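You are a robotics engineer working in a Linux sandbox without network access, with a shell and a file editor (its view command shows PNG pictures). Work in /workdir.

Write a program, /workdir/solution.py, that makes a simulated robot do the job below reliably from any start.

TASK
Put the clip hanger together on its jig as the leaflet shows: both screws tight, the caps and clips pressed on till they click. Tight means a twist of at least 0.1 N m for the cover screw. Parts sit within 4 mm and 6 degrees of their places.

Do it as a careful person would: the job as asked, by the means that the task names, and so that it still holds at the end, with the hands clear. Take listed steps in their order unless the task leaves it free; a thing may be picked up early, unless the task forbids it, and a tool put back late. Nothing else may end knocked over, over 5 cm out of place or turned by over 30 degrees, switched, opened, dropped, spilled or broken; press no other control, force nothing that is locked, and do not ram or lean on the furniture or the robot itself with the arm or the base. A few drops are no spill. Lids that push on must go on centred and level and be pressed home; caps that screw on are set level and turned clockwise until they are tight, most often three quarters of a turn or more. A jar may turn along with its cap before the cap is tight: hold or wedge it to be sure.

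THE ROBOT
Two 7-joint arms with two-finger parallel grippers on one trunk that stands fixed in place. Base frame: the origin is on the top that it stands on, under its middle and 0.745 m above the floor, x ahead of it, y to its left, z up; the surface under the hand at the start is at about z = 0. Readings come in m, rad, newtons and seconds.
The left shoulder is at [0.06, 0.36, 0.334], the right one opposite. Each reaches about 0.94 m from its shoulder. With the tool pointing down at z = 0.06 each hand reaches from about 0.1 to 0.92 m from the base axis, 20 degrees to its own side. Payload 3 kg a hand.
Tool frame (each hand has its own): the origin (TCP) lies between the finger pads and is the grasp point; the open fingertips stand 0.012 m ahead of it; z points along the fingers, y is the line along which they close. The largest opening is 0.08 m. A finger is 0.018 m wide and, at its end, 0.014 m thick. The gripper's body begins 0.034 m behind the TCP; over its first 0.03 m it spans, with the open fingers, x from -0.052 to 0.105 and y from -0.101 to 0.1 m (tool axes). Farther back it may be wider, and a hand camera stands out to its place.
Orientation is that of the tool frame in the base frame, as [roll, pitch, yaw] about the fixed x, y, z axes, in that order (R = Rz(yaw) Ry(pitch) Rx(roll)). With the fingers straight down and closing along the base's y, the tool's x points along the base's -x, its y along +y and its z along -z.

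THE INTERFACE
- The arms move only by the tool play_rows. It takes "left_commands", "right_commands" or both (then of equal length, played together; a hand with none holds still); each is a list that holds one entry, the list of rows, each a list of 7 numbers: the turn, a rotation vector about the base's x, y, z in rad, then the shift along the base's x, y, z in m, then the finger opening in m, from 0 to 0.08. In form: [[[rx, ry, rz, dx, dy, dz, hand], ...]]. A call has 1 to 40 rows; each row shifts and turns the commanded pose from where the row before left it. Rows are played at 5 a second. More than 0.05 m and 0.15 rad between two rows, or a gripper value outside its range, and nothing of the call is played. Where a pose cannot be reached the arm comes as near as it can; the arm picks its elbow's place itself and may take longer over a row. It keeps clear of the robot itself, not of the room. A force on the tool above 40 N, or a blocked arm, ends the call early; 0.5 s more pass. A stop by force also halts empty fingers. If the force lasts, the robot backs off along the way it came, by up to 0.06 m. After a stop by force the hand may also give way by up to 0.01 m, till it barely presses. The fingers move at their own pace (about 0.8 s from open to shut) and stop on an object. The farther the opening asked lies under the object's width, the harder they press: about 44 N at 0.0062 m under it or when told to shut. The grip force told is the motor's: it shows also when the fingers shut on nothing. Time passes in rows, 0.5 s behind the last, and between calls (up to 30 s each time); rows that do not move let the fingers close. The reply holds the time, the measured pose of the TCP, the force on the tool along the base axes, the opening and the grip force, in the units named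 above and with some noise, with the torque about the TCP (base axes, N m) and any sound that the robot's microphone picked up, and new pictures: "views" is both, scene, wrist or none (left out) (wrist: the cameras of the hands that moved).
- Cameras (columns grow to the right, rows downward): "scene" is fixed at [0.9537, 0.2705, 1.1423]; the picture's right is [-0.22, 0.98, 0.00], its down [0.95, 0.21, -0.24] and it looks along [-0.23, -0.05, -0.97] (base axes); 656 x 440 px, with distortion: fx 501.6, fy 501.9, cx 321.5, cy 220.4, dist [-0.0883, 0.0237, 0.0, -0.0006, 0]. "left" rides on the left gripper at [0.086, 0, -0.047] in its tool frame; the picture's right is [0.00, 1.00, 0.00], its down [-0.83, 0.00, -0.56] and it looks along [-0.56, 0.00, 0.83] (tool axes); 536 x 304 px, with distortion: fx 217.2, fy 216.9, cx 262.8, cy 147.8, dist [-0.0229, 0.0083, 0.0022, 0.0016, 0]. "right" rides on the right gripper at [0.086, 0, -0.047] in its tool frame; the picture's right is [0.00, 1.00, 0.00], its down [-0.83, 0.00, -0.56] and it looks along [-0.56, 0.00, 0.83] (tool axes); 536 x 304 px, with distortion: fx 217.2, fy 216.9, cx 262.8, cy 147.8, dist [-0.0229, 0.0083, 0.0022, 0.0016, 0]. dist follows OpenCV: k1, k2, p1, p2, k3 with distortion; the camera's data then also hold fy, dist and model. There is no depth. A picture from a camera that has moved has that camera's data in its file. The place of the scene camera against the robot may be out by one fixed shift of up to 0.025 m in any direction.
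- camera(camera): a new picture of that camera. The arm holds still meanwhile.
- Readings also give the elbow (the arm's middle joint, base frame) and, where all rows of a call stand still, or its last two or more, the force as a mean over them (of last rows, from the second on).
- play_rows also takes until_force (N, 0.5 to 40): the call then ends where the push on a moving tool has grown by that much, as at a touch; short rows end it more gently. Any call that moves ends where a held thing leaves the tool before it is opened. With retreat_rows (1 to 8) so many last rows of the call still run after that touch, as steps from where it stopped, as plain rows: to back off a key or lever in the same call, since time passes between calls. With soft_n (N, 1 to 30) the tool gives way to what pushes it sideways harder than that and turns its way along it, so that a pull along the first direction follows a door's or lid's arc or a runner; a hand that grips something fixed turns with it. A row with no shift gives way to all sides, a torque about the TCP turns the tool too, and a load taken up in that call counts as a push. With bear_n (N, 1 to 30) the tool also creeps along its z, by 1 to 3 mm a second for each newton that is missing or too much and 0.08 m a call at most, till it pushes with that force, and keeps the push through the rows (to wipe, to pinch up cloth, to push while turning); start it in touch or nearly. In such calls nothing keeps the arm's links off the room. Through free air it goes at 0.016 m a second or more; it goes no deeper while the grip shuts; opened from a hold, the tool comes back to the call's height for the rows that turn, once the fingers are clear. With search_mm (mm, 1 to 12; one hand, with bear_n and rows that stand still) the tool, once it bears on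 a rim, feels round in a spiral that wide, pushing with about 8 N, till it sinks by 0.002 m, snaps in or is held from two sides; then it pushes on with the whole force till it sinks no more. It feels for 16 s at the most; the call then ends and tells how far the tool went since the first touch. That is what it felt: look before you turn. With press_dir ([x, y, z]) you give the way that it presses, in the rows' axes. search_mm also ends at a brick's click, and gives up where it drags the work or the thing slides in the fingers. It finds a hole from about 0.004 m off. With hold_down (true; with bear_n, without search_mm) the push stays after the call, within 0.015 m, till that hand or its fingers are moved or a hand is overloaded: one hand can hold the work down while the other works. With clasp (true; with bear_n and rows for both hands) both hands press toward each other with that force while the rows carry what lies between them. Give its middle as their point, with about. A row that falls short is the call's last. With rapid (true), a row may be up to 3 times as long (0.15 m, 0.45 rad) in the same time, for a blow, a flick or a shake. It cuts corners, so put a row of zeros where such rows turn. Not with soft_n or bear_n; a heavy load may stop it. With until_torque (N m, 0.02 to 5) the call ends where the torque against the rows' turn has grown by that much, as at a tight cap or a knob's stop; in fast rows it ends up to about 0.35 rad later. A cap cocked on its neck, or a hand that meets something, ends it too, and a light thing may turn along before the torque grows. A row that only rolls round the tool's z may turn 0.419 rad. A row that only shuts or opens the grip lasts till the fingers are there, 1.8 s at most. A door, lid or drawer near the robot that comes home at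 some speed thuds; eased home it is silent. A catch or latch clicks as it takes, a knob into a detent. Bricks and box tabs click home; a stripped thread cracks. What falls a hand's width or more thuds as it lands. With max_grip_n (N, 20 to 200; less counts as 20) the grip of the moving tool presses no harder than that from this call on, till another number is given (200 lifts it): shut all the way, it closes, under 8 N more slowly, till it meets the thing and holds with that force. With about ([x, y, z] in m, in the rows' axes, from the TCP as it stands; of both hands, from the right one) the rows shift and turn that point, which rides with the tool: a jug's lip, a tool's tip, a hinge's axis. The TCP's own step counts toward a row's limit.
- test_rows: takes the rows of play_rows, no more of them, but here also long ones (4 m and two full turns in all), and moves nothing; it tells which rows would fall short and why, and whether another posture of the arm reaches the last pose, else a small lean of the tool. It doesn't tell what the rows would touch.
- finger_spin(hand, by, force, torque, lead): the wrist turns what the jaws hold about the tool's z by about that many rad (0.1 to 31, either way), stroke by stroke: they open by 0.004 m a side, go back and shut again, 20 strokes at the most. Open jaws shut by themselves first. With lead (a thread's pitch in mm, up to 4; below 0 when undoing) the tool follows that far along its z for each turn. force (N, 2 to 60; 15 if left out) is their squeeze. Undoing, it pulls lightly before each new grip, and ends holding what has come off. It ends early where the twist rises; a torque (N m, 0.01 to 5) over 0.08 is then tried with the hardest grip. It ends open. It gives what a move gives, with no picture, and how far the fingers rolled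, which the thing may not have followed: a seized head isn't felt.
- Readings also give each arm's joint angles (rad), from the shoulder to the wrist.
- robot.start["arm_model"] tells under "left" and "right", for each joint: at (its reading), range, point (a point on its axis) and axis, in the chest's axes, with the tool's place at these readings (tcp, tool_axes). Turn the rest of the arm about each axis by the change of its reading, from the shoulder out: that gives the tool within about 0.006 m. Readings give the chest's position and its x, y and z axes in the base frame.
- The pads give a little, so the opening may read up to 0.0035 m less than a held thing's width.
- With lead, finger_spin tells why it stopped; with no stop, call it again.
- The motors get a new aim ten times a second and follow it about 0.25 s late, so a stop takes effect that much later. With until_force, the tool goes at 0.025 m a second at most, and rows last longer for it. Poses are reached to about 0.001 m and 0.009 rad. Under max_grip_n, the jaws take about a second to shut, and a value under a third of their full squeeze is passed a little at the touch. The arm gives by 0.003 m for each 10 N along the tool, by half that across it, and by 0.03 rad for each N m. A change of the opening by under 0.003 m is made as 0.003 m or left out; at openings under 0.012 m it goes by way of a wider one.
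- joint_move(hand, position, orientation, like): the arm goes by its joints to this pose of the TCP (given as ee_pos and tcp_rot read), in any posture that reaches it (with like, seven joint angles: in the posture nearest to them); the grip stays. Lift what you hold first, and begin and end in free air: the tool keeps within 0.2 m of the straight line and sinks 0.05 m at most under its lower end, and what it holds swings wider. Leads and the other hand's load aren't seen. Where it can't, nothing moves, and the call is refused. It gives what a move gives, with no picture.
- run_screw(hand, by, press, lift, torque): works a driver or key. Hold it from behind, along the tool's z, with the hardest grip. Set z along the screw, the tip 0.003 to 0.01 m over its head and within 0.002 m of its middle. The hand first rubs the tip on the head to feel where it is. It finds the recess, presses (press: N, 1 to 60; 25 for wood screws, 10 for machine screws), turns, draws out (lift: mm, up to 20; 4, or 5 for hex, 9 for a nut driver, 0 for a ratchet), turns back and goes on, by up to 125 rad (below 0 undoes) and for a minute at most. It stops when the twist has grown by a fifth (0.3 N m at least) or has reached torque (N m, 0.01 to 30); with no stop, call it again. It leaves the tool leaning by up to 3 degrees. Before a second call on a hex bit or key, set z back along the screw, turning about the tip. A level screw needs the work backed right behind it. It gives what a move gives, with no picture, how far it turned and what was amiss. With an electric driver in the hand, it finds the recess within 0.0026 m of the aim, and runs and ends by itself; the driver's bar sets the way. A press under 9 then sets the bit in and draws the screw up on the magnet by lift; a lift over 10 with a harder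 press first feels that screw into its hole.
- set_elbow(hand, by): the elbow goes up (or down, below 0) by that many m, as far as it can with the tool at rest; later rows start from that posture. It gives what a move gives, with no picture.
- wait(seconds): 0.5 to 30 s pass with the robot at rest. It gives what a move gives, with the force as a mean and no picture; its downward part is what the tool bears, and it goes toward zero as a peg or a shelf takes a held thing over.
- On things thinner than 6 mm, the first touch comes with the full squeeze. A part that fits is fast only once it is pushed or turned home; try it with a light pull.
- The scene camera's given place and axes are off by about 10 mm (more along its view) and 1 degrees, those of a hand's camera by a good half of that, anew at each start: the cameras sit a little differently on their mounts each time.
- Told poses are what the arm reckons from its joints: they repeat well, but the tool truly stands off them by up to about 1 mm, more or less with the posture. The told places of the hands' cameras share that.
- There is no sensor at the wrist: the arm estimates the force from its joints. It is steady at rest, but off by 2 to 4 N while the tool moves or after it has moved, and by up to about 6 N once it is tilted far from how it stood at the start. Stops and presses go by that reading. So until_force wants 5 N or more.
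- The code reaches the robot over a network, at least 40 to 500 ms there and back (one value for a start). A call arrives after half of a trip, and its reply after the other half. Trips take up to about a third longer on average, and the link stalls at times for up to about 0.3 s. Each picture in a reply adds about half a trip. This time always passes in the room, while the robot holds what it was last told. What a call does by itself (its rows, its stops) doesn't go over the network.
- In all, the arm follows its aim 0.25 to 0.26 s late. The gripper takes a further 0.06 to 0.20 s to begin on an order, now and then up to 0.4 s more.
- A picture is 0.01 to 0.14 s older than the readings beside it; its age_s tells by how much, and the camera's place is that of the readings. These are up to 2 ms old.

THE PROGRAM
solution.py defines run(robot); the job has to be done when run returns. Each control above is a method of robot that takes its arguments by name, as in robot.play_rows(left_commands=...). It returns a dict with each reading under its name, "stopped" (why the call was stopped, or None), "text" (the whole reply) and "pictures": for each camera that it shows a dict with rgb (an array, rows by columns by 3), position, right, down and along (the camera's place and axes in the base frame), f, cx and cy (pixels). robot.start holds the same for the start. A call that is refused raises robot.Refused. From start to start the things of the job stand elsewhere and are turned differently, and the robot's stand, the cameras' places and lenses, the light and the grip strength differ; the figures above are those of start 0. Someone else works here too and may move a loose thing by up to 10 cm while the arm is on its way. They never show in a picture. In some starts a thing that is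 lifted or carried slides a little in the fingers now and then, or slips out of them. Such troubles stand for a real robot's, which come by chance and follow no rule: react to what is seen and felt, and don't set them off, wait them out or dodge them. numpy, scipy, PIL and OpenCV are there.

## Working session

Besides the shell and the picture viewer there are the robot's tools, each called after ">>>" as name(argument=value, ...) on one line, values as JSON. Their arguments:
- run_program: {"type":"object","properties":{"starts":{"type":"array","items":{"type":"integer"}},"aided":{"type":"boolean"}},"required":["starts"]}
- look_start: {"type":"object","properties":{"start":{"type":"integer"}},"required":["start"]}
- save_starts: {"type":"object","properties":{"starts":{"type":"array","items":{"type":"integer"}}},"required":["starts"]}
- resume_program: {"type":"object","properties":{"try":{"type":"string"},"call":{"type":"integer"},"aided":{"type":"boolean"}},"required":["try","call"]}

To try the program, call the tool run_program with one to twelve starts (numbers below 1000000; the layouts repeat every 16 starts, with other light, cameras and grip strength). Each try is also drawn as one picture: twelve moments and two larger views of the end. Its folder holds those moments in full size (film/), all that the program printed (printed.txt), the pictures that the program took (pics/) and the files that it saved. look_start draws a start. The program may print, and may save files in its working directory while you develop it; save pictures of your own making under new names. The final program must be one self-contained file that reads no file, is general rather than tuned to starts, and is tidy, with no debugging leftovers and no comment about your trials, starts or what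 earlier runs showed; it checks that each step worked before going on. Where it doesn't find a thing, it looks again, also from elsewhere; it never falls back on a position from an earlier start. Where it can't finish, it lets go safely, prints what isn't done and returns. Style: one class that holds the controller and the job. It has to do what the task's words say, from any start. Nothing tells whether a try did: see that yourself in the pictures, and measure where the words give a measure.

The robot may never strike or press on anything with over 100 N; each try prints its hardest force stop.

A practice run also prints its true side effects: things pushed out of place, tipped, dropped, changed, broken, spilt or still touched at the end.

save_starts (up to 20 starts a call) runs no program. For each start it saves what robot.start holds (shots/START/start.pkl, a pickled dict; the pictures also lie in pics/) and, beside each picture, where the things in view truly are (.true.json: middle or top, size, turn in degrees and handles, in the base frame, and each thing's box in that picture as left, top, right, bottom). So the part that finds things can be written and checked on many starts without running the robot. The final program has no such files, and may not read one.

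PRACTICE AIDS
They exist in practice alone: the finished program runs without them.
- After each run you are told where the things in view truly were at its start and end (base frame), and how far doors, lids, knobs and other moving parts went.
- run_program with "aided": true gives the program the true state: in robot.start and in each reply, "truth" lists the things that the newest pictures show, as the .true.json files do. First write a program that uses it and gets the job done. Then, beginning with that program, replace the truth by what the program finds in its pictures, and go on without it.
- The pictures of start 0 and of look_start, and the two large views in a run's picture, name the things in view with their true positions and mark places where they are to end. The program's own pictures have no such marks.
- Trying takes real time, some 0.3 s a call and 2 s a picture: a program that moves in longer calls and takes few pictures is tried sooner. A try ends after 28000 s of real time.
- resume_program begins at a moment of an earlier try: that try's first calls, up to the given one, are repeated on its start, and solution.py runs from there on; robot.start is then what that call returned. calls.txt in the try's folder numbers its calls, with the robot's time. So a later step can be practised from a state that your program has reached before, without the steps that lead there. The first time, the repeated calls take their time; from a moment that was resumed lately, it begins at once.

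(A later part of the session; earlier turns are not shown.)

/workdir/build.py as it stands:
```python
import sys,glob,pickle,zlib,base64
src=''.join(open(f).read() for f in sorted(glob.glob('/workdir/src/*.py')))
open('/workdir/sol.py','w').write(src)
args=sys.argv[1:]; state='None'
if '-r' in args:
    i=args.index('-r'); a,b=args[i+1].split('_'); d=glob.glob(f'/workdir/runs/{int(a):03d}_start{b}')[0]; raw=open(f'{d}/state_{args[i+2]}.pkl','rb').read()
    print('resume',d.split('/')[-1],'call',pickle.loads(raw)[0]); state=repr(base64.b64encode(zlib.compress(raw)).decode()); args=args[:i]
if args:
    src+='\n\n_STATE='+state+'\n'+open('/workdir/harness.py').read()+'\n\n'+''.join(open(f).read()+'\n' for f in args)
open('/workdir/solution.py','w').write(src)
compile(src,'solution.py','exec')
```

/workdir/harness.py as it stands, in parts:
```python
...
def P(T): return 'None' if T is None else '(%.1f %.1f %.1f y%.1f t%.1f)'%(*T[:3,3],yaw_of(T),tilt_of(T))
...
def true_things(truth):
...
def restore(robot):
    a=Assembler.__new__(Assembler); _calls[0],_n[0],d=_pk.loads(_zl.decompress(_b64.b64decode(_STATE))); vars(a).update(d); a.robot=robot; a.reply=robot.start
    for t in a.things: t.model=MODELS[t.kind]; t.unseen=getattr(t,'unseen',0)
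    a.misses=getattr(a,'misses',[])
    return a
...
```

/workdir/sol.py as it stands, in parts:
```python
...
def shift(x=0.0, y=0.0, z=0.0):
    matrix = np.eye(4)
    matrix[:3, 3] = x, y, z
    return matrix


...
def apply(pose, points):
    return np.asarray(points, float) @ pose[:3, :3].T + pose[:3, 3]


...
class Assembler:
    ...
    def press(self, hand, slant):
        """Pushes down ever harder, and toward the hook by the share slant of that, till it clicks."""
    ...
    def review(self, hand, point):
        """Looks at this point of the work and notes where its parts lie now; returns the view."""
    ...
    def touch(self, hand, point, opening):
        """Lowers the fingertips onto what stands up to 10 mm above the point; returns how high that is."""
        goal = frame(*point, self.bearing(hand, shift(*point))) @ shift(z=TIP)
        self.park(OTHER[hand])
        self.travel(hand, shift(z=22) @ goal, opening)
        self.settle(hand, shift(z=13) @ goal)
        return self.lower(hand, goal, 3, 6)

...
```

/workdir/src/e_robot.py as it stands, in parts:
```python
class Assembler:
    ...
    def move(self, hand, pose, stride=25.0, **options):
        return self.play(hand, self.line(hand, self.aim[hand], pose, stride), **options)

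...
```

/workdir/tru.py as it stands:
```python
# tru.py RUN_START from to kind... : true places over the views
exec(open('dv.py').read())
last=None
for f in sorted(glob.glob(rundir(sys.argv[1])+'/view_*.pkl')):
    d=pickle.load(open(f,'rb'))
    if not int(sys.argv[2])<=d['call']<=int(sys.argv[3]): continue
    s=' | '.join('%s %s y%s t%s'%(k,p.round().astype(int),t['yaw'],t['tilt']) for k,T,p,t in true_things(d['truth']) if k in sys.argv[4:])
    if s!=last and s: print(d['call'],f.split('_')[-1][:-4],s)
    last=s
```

```bash
cd /workdir && grep -oh "'heard': '[^']*'" runs/0{33,36,45,48,55}_*/log.txt | sort | uniq -c; grep -l "pop" runs/0*/log.txt; for r in 55_253 55_254 55_256 55_257 55_258 55_259 55_260 55_261 55_263 55_264; do python3 tru.py $r 700 900 bar cap clip | tail -1 | sed -E 's/y-?[0-9.]+ //g; s/\[[0-9]+ +[0-9]+ +/[/g' | cut -c1-120; done
cat > x_drag.py <<'E'
def run(robot):
    a=restore(robot); a.reply=robot.start; h='left'
    def show(t):
        v=a.review(h,apply(a.jig.pose,(0,-60,30))); print(t,[(k,p[2].round(1),x['tilt']) for k,T,p,x in true_things(a.reply.get('truth')) if k in('cap','bar','clip')])
    def top(t):
        a.clicked=False; p=apply(t.pose,(0,0,15.5)); z=a.touch(h,p,0); a.press(h,0); c=a.clicked; a.move(h,shift(z=5)@a.aim[h],6); z2=a.touch(h,p,0); a.move(h,shift(z=20)@a.aim[h],6); print('cap',P(t.pose),'%.1f %.1f'%(z,z2),c)
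    caps=[t for t in a.things if t.kind=='cap']
    show('start')
    for t in caps: top(t); show('after')
E
python3 build.py x_drag.py -r 55_255 clip2
```

```text
      1 'heard': 'pop'
    114 'heard': 'snap'
      1 'heard': 'snap, pop'
runs/055_start255/log.txt
805 review bar [38] t1 | cap [50] t0 | clip [39] t1 | cap [50] t0 | clip [39] t1
740 review bar [38] t1 | cap [50] t0 | clip [39] t1 | cap [50] t0 | clip [39] t1
760 review bar [38] t1 | cap [50] t0 | clip [39] t1 | cap [50] t0 | clip [39] t1
790 review bar [38] t1 | cap [50] t0 | clip [39] t1 | cap [50] t0 | clip [39] t1
874 review bar [38] t1 | cap [50] t0 | clip [39] t1 | cap [50] t0 | clip [39] t1
844 review bar [38] t1 | cap [50] t0 | clip [39] t1 | cap [50] t0 | clip [39] t1
811 review bar [38] t1 | cap [50] t0 | clip [39] t1 | cap [50] t0 | clip [39] t1
863 review bar [38] t1 | cap [50] t0 | clip [39] t1 | cap [50] t0 | clip [39] t1
816 review bar [38] t1 | cap [50] t0 | clip [39] t1 | cap [50] t0 | clip [39] t1
817 review bar [38] t1 | cap [50] t0 | clip [39] t1 | cap [50] t0 | clip [39] t1
resume 055_start255 call 803
```

>>> resume_program(try="055_start255", call=803, aided=true)

```text
start 255: the program ran to its end; ended at 1927 s after 54 calls; force stops 0; side effects: none; picture: runs/056_start255/film.png
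truly, at the start (base frame, m): pinned yoke middle [0.532, -0.346, 0.012], turned 161.0 degrees; brass hook middle [0.775, -0.348, 0.005], turned -114.0 degrees; left hanger arm middle [0.809, -0.021, 0.017], turned 53.0 degrees; right hanger arm middle [0.804, 0.324, 0.017], turned -41.0 degrees; yoke cover middle [0.585, -0.165, 0.021], turned 180.0 degrees; cranked trouser bar middle [0.65, 0.519, 0.008], turned 180.0 degrees; cover screw middle [0.522, -0.09, 0.004], turned -59.0 degrees; cover screw middle [0.535, -0.05, 0.004], turned 121.0 degrees; domed cap middle [0.495, -0.017, 0.008], turned -160.0 degrees; trouser clip middle [0.764, 0.623, 0.007], turned 45.0 degrees; domed cap middle [0.831, 0.444, 0.008], turned -32.0 degrees; trouser clip middle [0.511, 0.335, 0.007], turned -178.0 degrees; fittings board middle [0.667, -0.205, 0.009], turned 90.0 degrees; leaflet middle [0.313, 0.072, 0.133], turned 87.0 degrees
truly, at the end (base frame, m): pinned yoke middle [0.665, 0.169, 0.024], turned 90.0 degrees; brass hook middle [0.62, 0.169, 0.023], turned 90.0 degrees; left hanger arm middle [0.694, 0.073, 0.033], turned 90.0 degrees; right hanger arm middle [0.694, 0.266, 0.033], turned 90.0 degrees; yoke cover middle [0.665, 0.169, 0.032], turned 90.0 degrees; cranked trouser bar middle [0.738, 0.169, 0.038], turned 90.0 degrees; cover screw middle [0.665, 0.145, 0.031], turned 42.0 degrees; cover screw middle [0.665, 0.193, 0.031], turned 152.0 degrees; domed cap middle [0.726, 0.335, 0.05], turned 173.0 degrees; trouser clip middle [0.763, 0.084, 0.039], turned 90.0 degrees; domed cap middle [0.725, 0.003, 0.05], turned -8.0 degrees; trouser clip middle [0.764, 0.254, 0.039], turned 90.0 degrees; fittings board middle [0.667, -0.205, 0.009], turned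 90.0 degrees; leaflet middle [0.313, 0.072, 0.133], turned 87.0 degrees
start [('bar', np.float64(38.0), 7), ('cap', np.float64(52.0), 5), ('clip', np.float64(37.0), 7), ('cap', np.float64(52.0), 6), ('clip', np.float64(36.0), 7)]
cap (726.3 0.5 42.0 y-30.0 t0.0) 3.6 1.8 True
after [('bar', np.float64(38.0), 1), ('cap', np.float64(52.0), 0), ('clip', np.float64(39.0), 1), ('cap', np.float64(50.0), 0), ('clip', np.float64(39.0), 1)]
cap (726.3 337.0 42.0 y-30.0 t0.0) 2.9 1.5 True
after [('bar', np.float64(38.0), 1), ('cap', np.float64(50.0), 0), ('clip', np.float64(39.0), 1), ('cap', np.float64(50.0), 0), ('clip', np.float64(39.0), 1)]
```

```bash
cd /workdir && wc -l src/* && cat src/i_fit* src/j_job*
```

```text
  133 src/a_geometry.py
  173 src/b_models.py
   45 src/c_camera.py
  407 src/d_vision.py
  170 src/e_robot.py
  124 src/f_plan.py
  146 src/g_survey.py
  220 src/h_pick.py
  228 src/i_fit.py
   76 src/j_job.py
 1722 total

    # ------------------------------------------------------------ fitting parts

    def work(self):
        return [self.jig] + [thing for thing in self.things if thing.fitted]

    def part(self, kind):
        return next(thing for thing in self.work() if thing.kind == kind)

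    def layer(self, view, thing, heights):
        """What fit needs to find those edges of a thing that nothing hides."""
        edges = carried(thing.pose, thing.model.edges)
        rays = unit(view.pose[:3, 3] - edges[:, :3])
        starts = edges[:, :3] + edges[:, 3:6] * 0.7 + (0, 0, 1.5)
        points = starts[:, None] + rays[:, None] * np.arange(0, 70, 1.5)[:, None]
        free = np.all(self.height_at(heights, points) < points[..., 2], axis=1)
        return view, view.rgb @ TINTS.get(thing.kind, RED), thing.model.edges[free]

    def locate(self, view, things):
        """The move that takes these things from where they are noted to where the view shows them."""
        heights = self.heights(self.lying())
        layers = [(view, image, carried(inv(self.jig.pose) @ thing.pose, edges)) for thing in things
                  if thing.model.edges is not None for _, image, edges in [self.layer(view, thing, heights)] if len(edges)]
        pose, share = fit(layers, self.jig.pose, (2, 2, 1, 0.3, 0.3, 0.5), (4, 2.5, 1.5))
        return pose @ inv(self.jig.pose)

    def measure_held(self, hand, view):
        """Notes how a long part lies in the hand, in which it may have slid down and tipped."""
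        held = self.held[hand]
        layers = [(view, image, carried(held.pose, edges))
                  for _, image, edges in layers_of(view, held.thing.kind, view.hand @ held.pose)]
        trials = [(0.55, held.pose)]
        for slides in ([(0, 0)], [(z, pitch) for z in (-2, -5, -8) for pitch in (-4, 0, 4)]):
            for z, pitch in slides:
                for reaches in ((4, 2, 1.5), (7, 4, 2, 1.5)):
                    pose, share = fit(layers, view.hand @ shift(z=z) @ spin(y=pitch), (2, 1, 1.5, 0.5, 3, 1), reaches)
                    slide = norm(gap(np.eye(4), inv(view.hand) @ pose) / (1, 1, 4, 1, 2, 1))
                    pose = inv(view.hand) @ pose @ held.pose
                    if slide < 6 and apply(pose, held.thing.model.skin)[:, 2].max() > -TIP:
                        trials.append((share - 0.03 * slide, pose))
            if best_of(trials)[0] > 0.65:
                break
        _, held.pose = best_of(trials)
        held.thing.pose = view.hand @ held.pose

    def aim_at(self, hand, seat):
        """The hand's pose that puts its part on the seat, by a picture that shows both."""
        view = self.snap(hand)
        if self.held[hand].thing.model.size > 100:
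            self.measure_held(hand, view)
        seen = self.locate(masked(view, [self.held[hand].thing], 2), self.work()) @ seat
        return frame(*seen[:2, 3], seat[2, 3], yaw_of(seen)) @ inv(self.held[hand].pose)

    def settle(self, hand, goal):
        """Comes down to the goal, always from the same side because the joints stick, and makes good what is amiss."""
        out = unit(np.r_[goal[:2, 3] - self.shoulder(hand)[:2], 0])
        aside = np.r_[-3 * out[1], 3 * out[0], 10, 1.5 * out[:2], 2]
        target = goal
        for _ in range(2):
            self.play(hand, self.line(hand, self.aim[hand], nudge(target, aside))
                      + [nudge(target, share * aside) for share in (1, 0.6, 0.3, 0.1, 0, 0)])
            error = gap(self.hand(hand), goal)
            if norm(error[:2]) < 0.45 and norm(error[3:5]) < 0.4 and abs(error[5]) < 0.25:
                break
            target = nudge(self.aim[hand], error)

    def lower(self, hand, goal, beyond, force=7.0):
        """Goes straight down till it touches; returns how far the hand then is above the goal."""
        drop = self.hand(hand)[2, 3] - goal[2, 3] + beyond
        touched = self.move(hand, shift(z=-drop) @ self.aim[hand], 1.2, until_force=force)
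        height = self.hand(hand)[2, 3] - goal[2, 3]
        if touched:
            self.ease(hand)
        return height

    def feel(self, hand, goal, reach=3.0, force=10.0):
        """Feels round for the way down; returns how far the hand then is above the goal."""
        self.play(hand, [self.aim[hand]] * 2, bear_n=force, search_mm=reach, press_dir=[0, 0, -1])
        self.aim[hand] = self.hand(hand)
        return self.hand(hand)[2, 3] - goal[2, 3]

    def insert(self, hand, seat, depth):
        """Lowers the held part onto its seat, whose guides it meets that far above; returns whether it is there."""
        for _ in range(3):
            if not self.carry(hand, shift(z=depth + 25) @ seat @ inv(self.held[hand].pose)):
                return False
            goal = self.aim_at(hand, seat)
            self.move(hand, shift(z=depth + 6) @ goal)
            goal = self.aim_at(hand, seat)
            self.settle(hand, shift(z=depth + 3) @ goal)
            height = self.lower(hand, goal, 4)
            for _ in range(2):
                if height > 2 and not self.clicked:
                    height = self.feel(hand, goal)
            held = self.held[hand]
            astray = drift(apply(held.pose, held.thing.model.skin), self.hand(hand), goal)
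            if self.clicked or height < max(depth / 3, 2.5) and astray < 6:
                return True
            self.move(hand, shift(z=depth + 6) @ goal, 5)
        return False

    def press(self, hand, slant):
        """Pushes down ever harder, and toward the hook by the share slant of that, till it clicks."""
        rest, start, total = self.force(hand) * (1, 1, 0), self.hand(hand), np.zeros(3)
        for _ in range(24):
            force = self.force(hand) - rest
            step = np.r_[(force[:2] + slant * max(force[2], 0) * self.jig.pose[:2, 1]) / 8, -1.2]
            if self.clicked or norm(self.force(hand)) > 37:
                break
            if self.play(hand, [shift(*step) @ self.aim[hand]] * 2):
                return self.ease(hand)
            total += step
        self.move(hand, shift(*-total) @ shift(z=gap(start, self.hand(hand))[2]) @ self.aim[hand], 3)
        self.aim[hand] = self.hand(hand)

    def review(self, hand, point):
        """Looks at this point of the work and notes where its parts lie now; returns the view."""
        x, y, z = apply(inv(self.jig.pose), point)
        view, = self.look_on_jig(hand, x / 2, y / 2, 170, z=z)
        view.pose = inv(self.locate(view, [self.jig])) @ view.pose
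        heights = self.heights(self.lying())
        for thing in self.work()[1:]:
            if thing.model.edges is not None:
                layer = self.layer(view, thing, heights)
                if len(layer[2]) > max(len(thing.model.edges) / 3, 12):
                    thing.pose, _ = fit([layer], thing.pose, LEVEL, (4, 2.5, 1.5))
        return view

    def check(self, hand, thing, seat):
        """Looks whether the part lies on its seat."""
        thing.pose, thing.fitted = seat, True
        view = self.review(hand, apply(seat, thing.model.middle))
        pose, share = fit([self.layer(view, thing, self.heights(self.lying()))], thing.pose, LEVEL, (4, 2.5, 1.5))
        thing.fitted = share > (0.4 if thing.kind == "bar" else 0.55) and drift(thing.model.skin, pose, seat) < 4.5
        return thing.fitted

    def touch(self, hand, point, opening):
        """Lowers the fingertips onto what stands up to 10 mm above the point; returns how high that is."""
        goal = frame(*point, self.bearing(hand, shift(*point))) @ shift(z=TIP)
        self.park(OTHER[hand])
        self.travel(hand, shift(z=22) @ goal, opening)
        self.settle(hand, shift(z=13) @ goal)
        return self.lower(hand, goal, 3, 6)

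    def straddle(self, hand, top, opening=20):
        """Takes the closed fingers from the top of a screw's head, at this height, to its two sides."""
        self.move(hand, shift(z=3) @ self.aim[hand])
        self.set_fingers(hand, opening)
        self.move(hand, shift(z=top + TIP - 3.2 - self.aim[hand][2, 3]) @ self.aim[hand], 2)

    def lift_off(self, hand):
        self.set_fingers(hand, 20)
        self.move(hand, shift(z=12) @ self.aim[hand], 6)

    def pluck(self, hand, thing, top):
        """Lifts out a screw that has not found its thread."""
        self.straddle(hand, top - 3, 28)
        self.set_fingers(hand, 0)
        if self.width(hand) > 3:
            self.note_held(hand, thing, shift(z=-TIP - 9) @ LYING)

    def run_down(self, hand, thing, seat):
        """Turns the screw that is set in its hole till its head is on the cover; returns whether it is."""
        self.let_go(hand, 6)
        point = (*seat[:2, 3], self.part("cover").pose[2, 3] + 5)
        thing.pose, thing.fitted = seat, True
        cover = self.touch(hand, point, 22)
        self.lift_off(hand)
        heads = [np.inf] * 2
        while True:
            head = self.touch(hand, point, 0) - cover
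            if cover > 2.5 or not 4.5 < head < min(9.65, heads[-2] - 0.7):
                break
            heads.append(head)
            self.straddle(hand, point[2] + cover + head)
            self.call("finger_spin", hand=hand, by=min(2 * np.pi * (head - 3.5), 19), force=20, torque=0.08, lead=1)
            self.aim[hand] = self.hand(hand)
            self.lift_off(hand)
            self.unwind(hand)
        if cover < 2.5 and 5 <= head < 8 and len(heads) > 2:
            raise RuntimeError("a screw does not run down")
        if 8 <= head < 14:
            self.pluck(hand, thing, point[2] + cover + head)
        self.move(hand, shift(z=15) @ self.aim[hand], 6)
        thing.fitted = cover < 2.5 and 3 < head < 5
        thing.pose = shift(*point) @ (shift(z=-11) if thing.fitted else LYING)
        return thing.fitted

    def tighten(self, hand, screw):
        """Turns a screw that is run down, with the hardest grip, till it has twice resisted from the start of a stroke."""
        point, firm = apply(screw.pose, (0, 0, 11)), 0
        for _ in range(3):
            self.straddle(hand, point[2] + self.touch(hand, point, 0))
            start = self.aim[hand]
            for _ in range(4):
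                self.move(hand, start @ spin(z=50))
                self.set_fingers(hand, 0)
                gripped = abs(self.width(hand) - 10) < 2.5
                if gripped:
                    firm += "torque" in str(self.move(hand, start @ spin(z=15), until_torque=0.13))
                    self.move(hand, start @ spin(z=-60), until_torque=0.35)
                self.set_fingers(hand, 20)
                if firm >= 2 or not gripped:
                    break
            self.lift_off(hand)
            if firm >= 2:
                return
        raise RuntimeError("a screw did not get tight")

    def leave(self, hand, thing, seat):
        """Lets go of a part that only has to lie on its seat; returns whether it does."""
        self.let_go(hand, 6)
        return self.check(hand, thing, seat)

    def snap_on(self, hand, thing, seat):
        """Presses the held part on, with the fingertips if the grip won't do; returns whether it clicked home."""
        top, slant = ((0, 1, 14), 0.3) if thing.kind == "clip" else ((0, 0, 15.5), 0)
        with suppress(InterruptedError):
            self.press(hand, slant)
            self.let_go(hand, 6)
        if not self.clicked and self.check(hand, thing, seat):
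            self.touch(hand, apply(seat, top), 0)
            self.press(hand, slant / 2)
            self.move(hand, shift(z=20) @ self.aim[hand], 6)
        if self.clicked:
            self.check(hand, thing, shift(z=-2) @ seat)
        thing.fitted = self.clicked
        return thing.fitted

    # ------------------------------------------------------------ the job

    def studs(self):
        """Where the studs of the hanger's arms stand, by the side that they are on."""
        return {side: apply(self.part(kind).pose, (side * STUD[0], STUD[1], 14))
                for side, kind in ((1, "right arm"), (-1, "left arm"))}

    def place_of(self, kind, side):
        """The pose in which a part comes to rest on the work, before it is screwed or pressed home."""
        if kind == "yoke":
            return self.jig.pose @ shift(z=PLATE_TOP)
        if kind == "cap":
            return shift(*self.studs()[side][:2], 44)
        if kind == "clip":
            return level(self.part("bar").pose) @ shift(side * 85, -27, 2)
        if kind == "bar":
            right, left = self.studs().values()
            return frame(*(right + left) / 2, np.degrees(np.arctan2(*(right - left)[1::-1])))
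        yoke, facing = self.part("yoke").pose, yaw_of(self.jig.pose)
        middle = frame(*yoke[:2, 3], 0, facing + wrap(2 * (yaw_of(yoke) - facing)) / 2)
        return middle @ {"cover": shift(z=30), "screw": shift(side * 24, 0, 29.2)}.get(kind, shift(z=16))

    def fit_part(self, kind, side, depth):
        """Takes a part, fits it and makes sure that it sits; if not, takes it again."""
        finish = {"screw": self.run_down, "cap": self.snap_on, "clip": self.snap_on}.get(kind, self.leave)
        for _ in range(7):
            place = self.place_of(kind, side)
            seats = [place @ spin(z=yaw) for yaw in range(0, 360, max(MODELS[kind].turn, 30))]
            with suppress(InterruptedError):
                hand, seat = self.take(kind, seats)
                thing, self.clicked = self.held[hand].thing, False
                if self.insert(hand, seat, depth) and finish(hand, thing, seat):
                    return
                if self.held[hand]:
                    self.ferry(hand, seats)
        raise RuntimeError(f"the {kind} could not be fitted")

    def tighten_screws(self):
        for screw in self.work():
            if screw.kind == "screw":
                self.tighten(self.nearest(screw.pose), screw)
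        self.review(self.nearest(self.jig.pose), apply(self.jig.pose, (0, -60, 30)))

    def withdraw(self):
        """Lays down whatever is still held and takes both hands away from the work."""
        for hand in HANDS:
            with suppress(InterruptedError, RuntimeError):
                if self.held[hand]:
                    self.ferry(hand, [self.jig.pose])
            with suppress(InterruptedError):
                if self.held[hand]:
                    self.lower(hand, shift(z=-self.hand(hand)[2, 3]) @ self.hand(hand), 0)
                    self.let_go(hand)
            self.park(hand)

    def assemble(self):
        to_do = list(STEPS)
        try:
            self.prepare()
            while to_do:
                name, part = to_do[0]
                if part:
                    self.fit_part(*part)
                else:
                    self.tighten_screws()
                to_do.pop(0)
        except (RuntimeError, self.robot.Refused) as error:
            print(f"Stopped: {error}. Not done: {', '.join(name for name, _ in to_do)}.")
        else:
            print("The clip hanger is put together.")
        self.withdraw()


def run(robot):
    Assembler(robot).assemble()
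```

```bash
cd /workdir && cat src/e_robot* src/f_plan*
```

```text
class Assembler:
    """The controller and the job.

    A hand's pose is that of its upright frame: the origin is the grasp point, z points back along the fingers,
    y is the closing line and the camera is on the side of -x.
    """

    def __init__(self, robot):
        self.robot = robot
        self.reply = robot.start
        self.arms = robot.start["arm_model"]
        self.chest = 1000 * np.array(robot.start["chest position"])
        self.aim = {hand: self.hand(hand) for hand in HANDS}
        self.opening = dict.fromkeys(HANDS, WIDE)
        self.mount = {camera: np.eye(4) for camera in HANDS + ("scene",)}
        self.cast = {camera: cast_of(picture["rgb"].astype(np.float32))
                     for camera, picture in robot.start["pictures"].items()}
        self.held = dict.fromkeys(HANDS)
        self.things = [self.thing("base", shift(*self.shoulder(hand)[:2])) for hand in HANDS]
        self.ceiling = 275.0
        self.jig = None
        self.clicked = False
        self.misses = []

    # ------------------------------------------------------------ readings

    def call(self, control, **arguments):
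        self.reply = getattr(self.robot, control)(**arguments)
        self.clicked |= any(sound in str(self.reply.get("heard")) for sound in ("snap", "click"))
        return self.reply

    def hand(self, hand):
        pose = shift(*1000 * np.array(self.reply[hand + "_ee_pos"]))
        pose[:3, :3] = Rotation.from_euler("xyz", self.reply[hand + "_tcp_rot"]).as_matrix()
        return pose @ DOWN

    def width(self, hand):
        return 1000 * self.reply[hand + "_gripper_width"]

    def force(self, hand):
        return np.array(self.reply[hand + "_contact_force"])

    def view(self, camera, picture):
        told = shift(*1000 * np.array(picture["position"]))
        told[:3, :3] = Rotation.from_matrix(np.c_[picture["right"], picture["down"], picture["along"]]).as_matrix()
        view = SimpleNamespace(
            camera=camera, rgb=picture["rgb"].astype(np.float32), told=told, pose=told @ self.mount[camera],
            matrix=np.array([[picture["f"], 0, picture["cx"]], [0, picture.get("fy", picture["f"]), picture["cy"]],
                             [0, 0, 1]]),
            lens=np.array(picture.get("dist", np.zeros(5)), float), cast=self.cast[camera],
            clear=np.pad(np.ones(np.array(picture["rgb"].shape[:2]) - 4, np.float32), 2))
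        view.maps = colours(view.rgb, view.cast)
        if camera in HANDS:
            view.hand, view.width = self.hand(camera), self.width(camera)
            self.mask_fingers(view, 0.5 if self.mount[camera][:3, 3].any() else 7.0)
        return view

    @staticmethod
    def mask_fingers(view, margin):
        half = view.width / 2
        for side in (-1, 1):
            for levels in (((-TIP, 0, 14.5, 9), (9, 0, 15.5, 9.5)), ((9, 6, 15.5, 9.5), (34, 14, 30, 11))):
                corners = [(sx * (depth + margin), side * (half + y), z - margin)
                           for z, inner, outer, depth in levels for y in (inner - margin, outer + margin)
                           for sx in (-1, 1)]
                cv2.fillConvexPoly(view.clear, shadow(view, apply(view.hand, corners)), 0)

    def snap(self, hand):
        """A picture from the hand's camera, with the arm at rest."""
        self.play(hand, [self.aim[hand]] * 2, views="wrist")
        return self.view(hand, self.reply["pictures"][hand])

    # ------------------------------------------------------------ the arms

    def shoulder(self, hand):
        return self.chest + 1000 * np.array(self.arms[hand]["point"][0])

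    def distance(self, hand, pose):
        return norm(pose[:2, 3] - self.shoulder(hand)[:2])

    def nearest(self, pose):
        return min(HANDS, key=lambda hand: self.distance(hand, pose))

    def bearing(self, hand, pose):
        """The direction from the shoulder to the pose."""
        x, y, _ = pose[:3, 3] - self.shoulder(hand)
        return np.degrees(np.arctan2(y, x))

    def twist(self, hand, pose):
        """The hand's yaw, counted the way round that its wrist can go."""
        middle = self.bearing(hand, pose) + (-45 if hand == "left" else 45)
        return middle + wrap(yaw_of(pose) - middle)

    def links(self, hand, angles):
        """The hand's pose and the joints' points and axes at these joint angles."""
        arm = self.arms[hand]
        pose, points, axes = shift(*self.chest), [], []
        for point, axis, angle in zip(1000 * np.array(arm["point"]), unit(np.array(arm["axis"])), angles - arm["at"]):
            points.append(apply(pose, point))
            axes.append(pose[:3, :3] @ axis)
            joint = spin(*np.degrees(angle) * axis)
            joint[:3, 3] = point - joint[:3, :3] @ point
            pose = pose @ joint
        tool = shift(*1000 * np.array(arm["tcp"]))
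        tool[:3, :3] = np.array(arm["tool_axes"]).T
        return pose @ tool @ DOWN, np.array(points), np.array(axes)

    def posture(self, hand, pose):
        """The joints' points and axes with the elbow up and the hand at the pose, or None if that is hard on the arm."""
        if self.distance(OTHER[hand], pose) < 260:
            return None
        sign = self.arms[hand]["axis"][0][2]
        bearing = self.bearing(hand, pose)
        angles = np.array([np.radians(sign * bearing), 0.7, 0, 1.8, 0, 0.8,
                           np.radians(sign * (bearing - self.twist(hand, pose)))])
        free = [0, 1, 3, 4, 5, 6]
        for _ in range(16):
            now, points, axes = self.links(hand, angles)
            turn = cv2.Rodrigues(pose[:3, :3] @ now[:3, :3].T)[0].ravel()
            error = np.r_[(pose[:3, 3] - now[:3, 3]) / 300, turn]
            if norm(error) < 0.002:
                low, high = np.array(self.arms[hand]["range"]).T
                easy = angles[3] > 0.62 and abs(angles[4]) < (1.7 if angles[5] > 0.3 else 1.3)
                return (points, axes) if easy and np.all(np.minimum(angles - low, high - angles) > JOINT_MARGINS) else None
            jacobian = np.c_[np.cross(axes, now[:3, 3] - points) / 300, axes].T[:, free]
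            step = jacobian.T @ np.linalg.solve(jacobian @ jacobian.T + 1e-4 * np.eye(6), error)
            angles[free] += step * min(1, 0.5 / np.abs(step).max())
        return None

    def line(self, hand, start, end, stride=25.0):
        """Poses from start to end, a row apart, turning the way round that the wrist can go."""
        ends = np.array([np.r_[pose[:3, 3], turn_of(pose @ spin(z=-yaw_of(pose)))[:2], self.twist(hand, pose)]
                         for pose in (start, end)])
        span = ends[1] - ends[0]
        count = int(max(norm(span[:3]) / stride, (norm(span[3:5]) + abs(span[5])) / 8)) + 1
        return [shift(x, y, z) @ spin(a, b) @ spin(z=yaw)
                for x, y, z, a, b, yaw in np.linspace(*ends, count + 1)[1:]]

    def play(self, hand, poses, opening=None, **options):
        """Runs the hand through the poses; returns why it was stopped, or None."""
        if opening is not None:
            self.opening[hand] = float(np.clip(opening, 0, WIDE))
        for first in range(0, len(poses), 40):
            track = [self.aim[hand]] + poses[first:first + 40]
            steps = [gap(a, b) for a, b in zip(track, track[1:])]
            rows = [[*map(float, np.radians(step[3:])), *map(float, step[:3] / 1000), self.opening[hand] / 1000]
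                    for step in steps]
            reply = self.call("play_rows", **{hand + "_commands": [rows]}, **options)
            short = any(key.startswith(hand + " hand out of reach") for key in reply)
            astray = np.abs(gap(track[-1], self.hand(hand))).max() > 1.8
            self.aim[hand] = self.hand(hand) if reply["stopped"] or astray else track[-1]
            self.check_hold(hand)
            if reply["stopped"] or short:
                return reply["stopped"] or "out of reach"
        return None

    def move(self, hand, pose, stride=25.0, **options):
        return self.play(hand, self.line(hand, self.aim[hand], pose, stride), **options)

    def raise_elbow(self, hand):
        if abs(self.reply[hand + "_joint angles"][2]) > 0.15:
            self.call("set_elbow", hand=hand, by=0.3)

    def unwind(self, hand):
        """Rolls the hand back from wherever the wrist has spun it."""
        roll = np.degrees(self.reply[hand + "_joint angles"][6]) * self.arms[hand]["axis"][0][2]
        angles = np.linspace(0, roll, int(abs(roll) / 8) + 2)[1:]
        self.play(hand, [self.aim[hand] @ spin(z=angle) for angle in angles])

    # ------------------------------------------------------------ keeping clear

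    @staticmethod
    def thing(kind, pose):
        return SimpleNamespace(kind=kind, pose=pose, model=MODELS[kind], fitted=False, unseen=0)

    @staticmethod
    def heights(things):
        """A map of how high the things stand, one mm to a cell."""
        prisms = [apply(thing.pose, prism) for thing in things for prism in thing.model.prisms]
        heights = np.zeros((2000, 1400), np.float32)
        for prism in sorted(prisms, key=lambda prism: prism[:, 2].max()):
            hull = cv2.convexHull(np.int32(16 * (prism[:, :2] - CORNER)))
            cv2.fillConvexPoly(heights, hull, prism[:, 2].max(), shift=4)
        return heights

    def lying(self, without=None):
        """The known things that are in no hand."""
        apart = [held.thing for held in self.held.values() if held] + [without]
        return [thing for thing in self.things if not any(thing is other for other in apart)]

    def relief(self, without=None):
        """The height of all that lies about: as it is, and widened by 2, 7 and 12 mm."""
        heights = np.maximum(self.heights(self.lying(without)), self.ceiling)
        return {margin: cv2.dilate(heights, np.ones((2 * margin + 1,) * 2)) for margin in (0, 2, 7, 12)}

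    @staticmethod
    def height_at(heights, points):
        column, row = np.clip(np.round(points[..., :2] - CORNER).astype(int), 0, (1399, 1999)).T
        return heights[row, column].T

    def depth(self, heights, points, floor=0.0):
        """How far the deepest of the points lies in the relief; below zero, how far it is above it."""
        return (np.maximum(self.height_at(heights, points), floor) - points[:, 2]).max()

    @staticmethod
    def fingers(opening):
        return np.array([(x, side * (opening / 2 + y), z) for side in (-1, 1) for x in np.linspace(-9, 9, 5)
                         for y, z in ((0, -TIP), (5, -TIP), (10, -TIP), (14, -TIP), (16, 9), (22, 17), (28, 25))])

    def bulk(self, hand, pose):
        """Points on the gripper's body and the arm, or None if the pose is out of easy reach."""
        posture = self.posture(hand, pose)
        if posture is None:
            return None
        joints, axes = posture
        back = axes[4] * np.sign(axes[4] @ (joints[3] - joints[4]))
        inward = axes[5] * self.arms[hand]["axis"][0][2]
        balls = [(apply(pose, (0, 0, 207)), 55), (joints[4], 75)]
        balls += [(joints[3] + aside * axes[3], 72) for aside in (-70, 0, 70)]
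        balls += [(centre, 75) for centre in np.linspace(joints[1], joints[2], 12)]
        balls += [(joints[4] + along * back + aside * inward, radius + along / 15) for along in range(0, 331, 30)
                  for aside, radius in ((0, 62), (np.interp(along, (120, 270), (82, 10)), 54))]
        points = np.vstack([centre + radius * BALL for centre, radius in balls])
        return np.vstack([apply(pose, BODY), points[norm(points[:, :2] - joints[0, :2], axis=1) > 120]])

    def is_clear(self, hand, pose, relief, margin=4.0):
        bulk = self.bulk(hand, pose)
        return bulk is not None and self.depth(relief[7], bulk) < -margin

    def hoist(self, hand, pose, low, floor, relief):
        """The pose, raised till the arm and the low points on the hand are clear, and the cost of its posture."""
        pose = shift(z=max(self.depth(relief[12], apply(pose, low), floor) + 8, 0)) @ pose
        for _ in range(8):
            bulk = self.bulk(hand, pose)
            depth = self.depth(relief[12], apply(pose, BODY) if bulk is None else bulk)
            if depth < -6 or pose[2, 3] > 400:
                break
            pose = shift(z=min(depth + 10, 60)) @ pose
        return pose, 50 * (bulk is None) + 200 * (depth > 0)

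    def way(self, hand, stops, relief):
        """The poses of the lowest clear way through the stops, and its cost."""
        flat = stops[:1] + [pose for a, b in zip(stops, stops[1:]) for pose in self.line(hand, a, b)]
        held = self.held[hand]
        low = self.fingers(self.opening[hand])
        if held:
            low = np.vstack([low, apply(held.pose, held.thing.model.skin)])
        floor = 0 if len(flat) < 5 else 20 if held else 45
        heights = [self.hoist(hand, pose, low, floor, relief)[0][2, 3] for pose in flat]
        poses, costs = zip(*(self.hoist(hand, shift(z=height - pose[2, 3]) @ pose, low, floor, relief)
                             for pose, height in zip(flat, ndimage.maximum_filter1d(heights, 3))))
        lift = sum(raised[2, 3] - pose[2, 3] for raised, pose in zip(poses, flat))
        corners = [stops[0], *poses, stops[-1]]
        return (len(flat) + sum(costs) + lift / (20 if held else 100),
                [pose for a, b in zip(corners, corners[1:]) for pose in self.line(hand, a, b, 40)])

    def travel(self, hand, goal, opening=None):
        """Takes the hand to the goal, over or round everything known; returns why it was stopped, or None.

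        The elbow sinks as the hand turns, so it is raised again after each part of the turn.
        """
        if opening is not None:
            self.opening[hand] = opening
        self.raise_elbow(hand)
        start, relief = self.aim[hand], self.relief()
        cost, poses = self.way(hand, [start, goal], relief)
        direct = self.line(hand, start, goal)
        if cost > 2 * len(direct) + 15:
            for radius in (120, 240):
                for x, y in arc(0, 0, radius, range(0, 360, 60)):
                    other = self.way(hand, [start, shift(x, y) @ direct[len(direct) // 2], goal], relief)
                    cost, poses = min((cost, poses), other, key=lambda way: way[0])
        turned = np.cumsum([norm(gap(a, b)[3:]) for a, b in zip([start] + poses, poses)])
        legs = turned // (turned[-1] / (turned[-1] // 65 + 1) + 0.01)
        for leg in np.unique(legs):
            stopped = self.play(hand, [pose for pose, own in zip(poses, legs) if own == leg])
            if stopped:
                return stopped
            self.raise_elbow(hand)
        return None

    def viewpoint(self, hand, point, distance, yaw, pitch=20.0):
        """A clear pose from which the hand's camera looks at the point, as near to the wish as can be."""
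        relief = self.relief()
        changes = sorted((abs(turn) / 45 + abs(tip) / 12 + farther / 30, turn, tip, farther)
                         for turn in range(-180, 180, 30) for tip in range(-50, 21, 10) for farther in range(0, 241, 30))
        for _, turn, tip, farther in changes:
            pose = shift(*point) @ spin(z=yaw + turn) @ spin(y=pitch + tip) @ shift(*-LENS - SIGHT * (distance + farther))
            if self.depth(relief[12], apply(pose, self.fingers(self.opening[hand])), 15) < -8:
                if self.is_clear(hand, pose, relief, 10):
                    return pose
        return None
```

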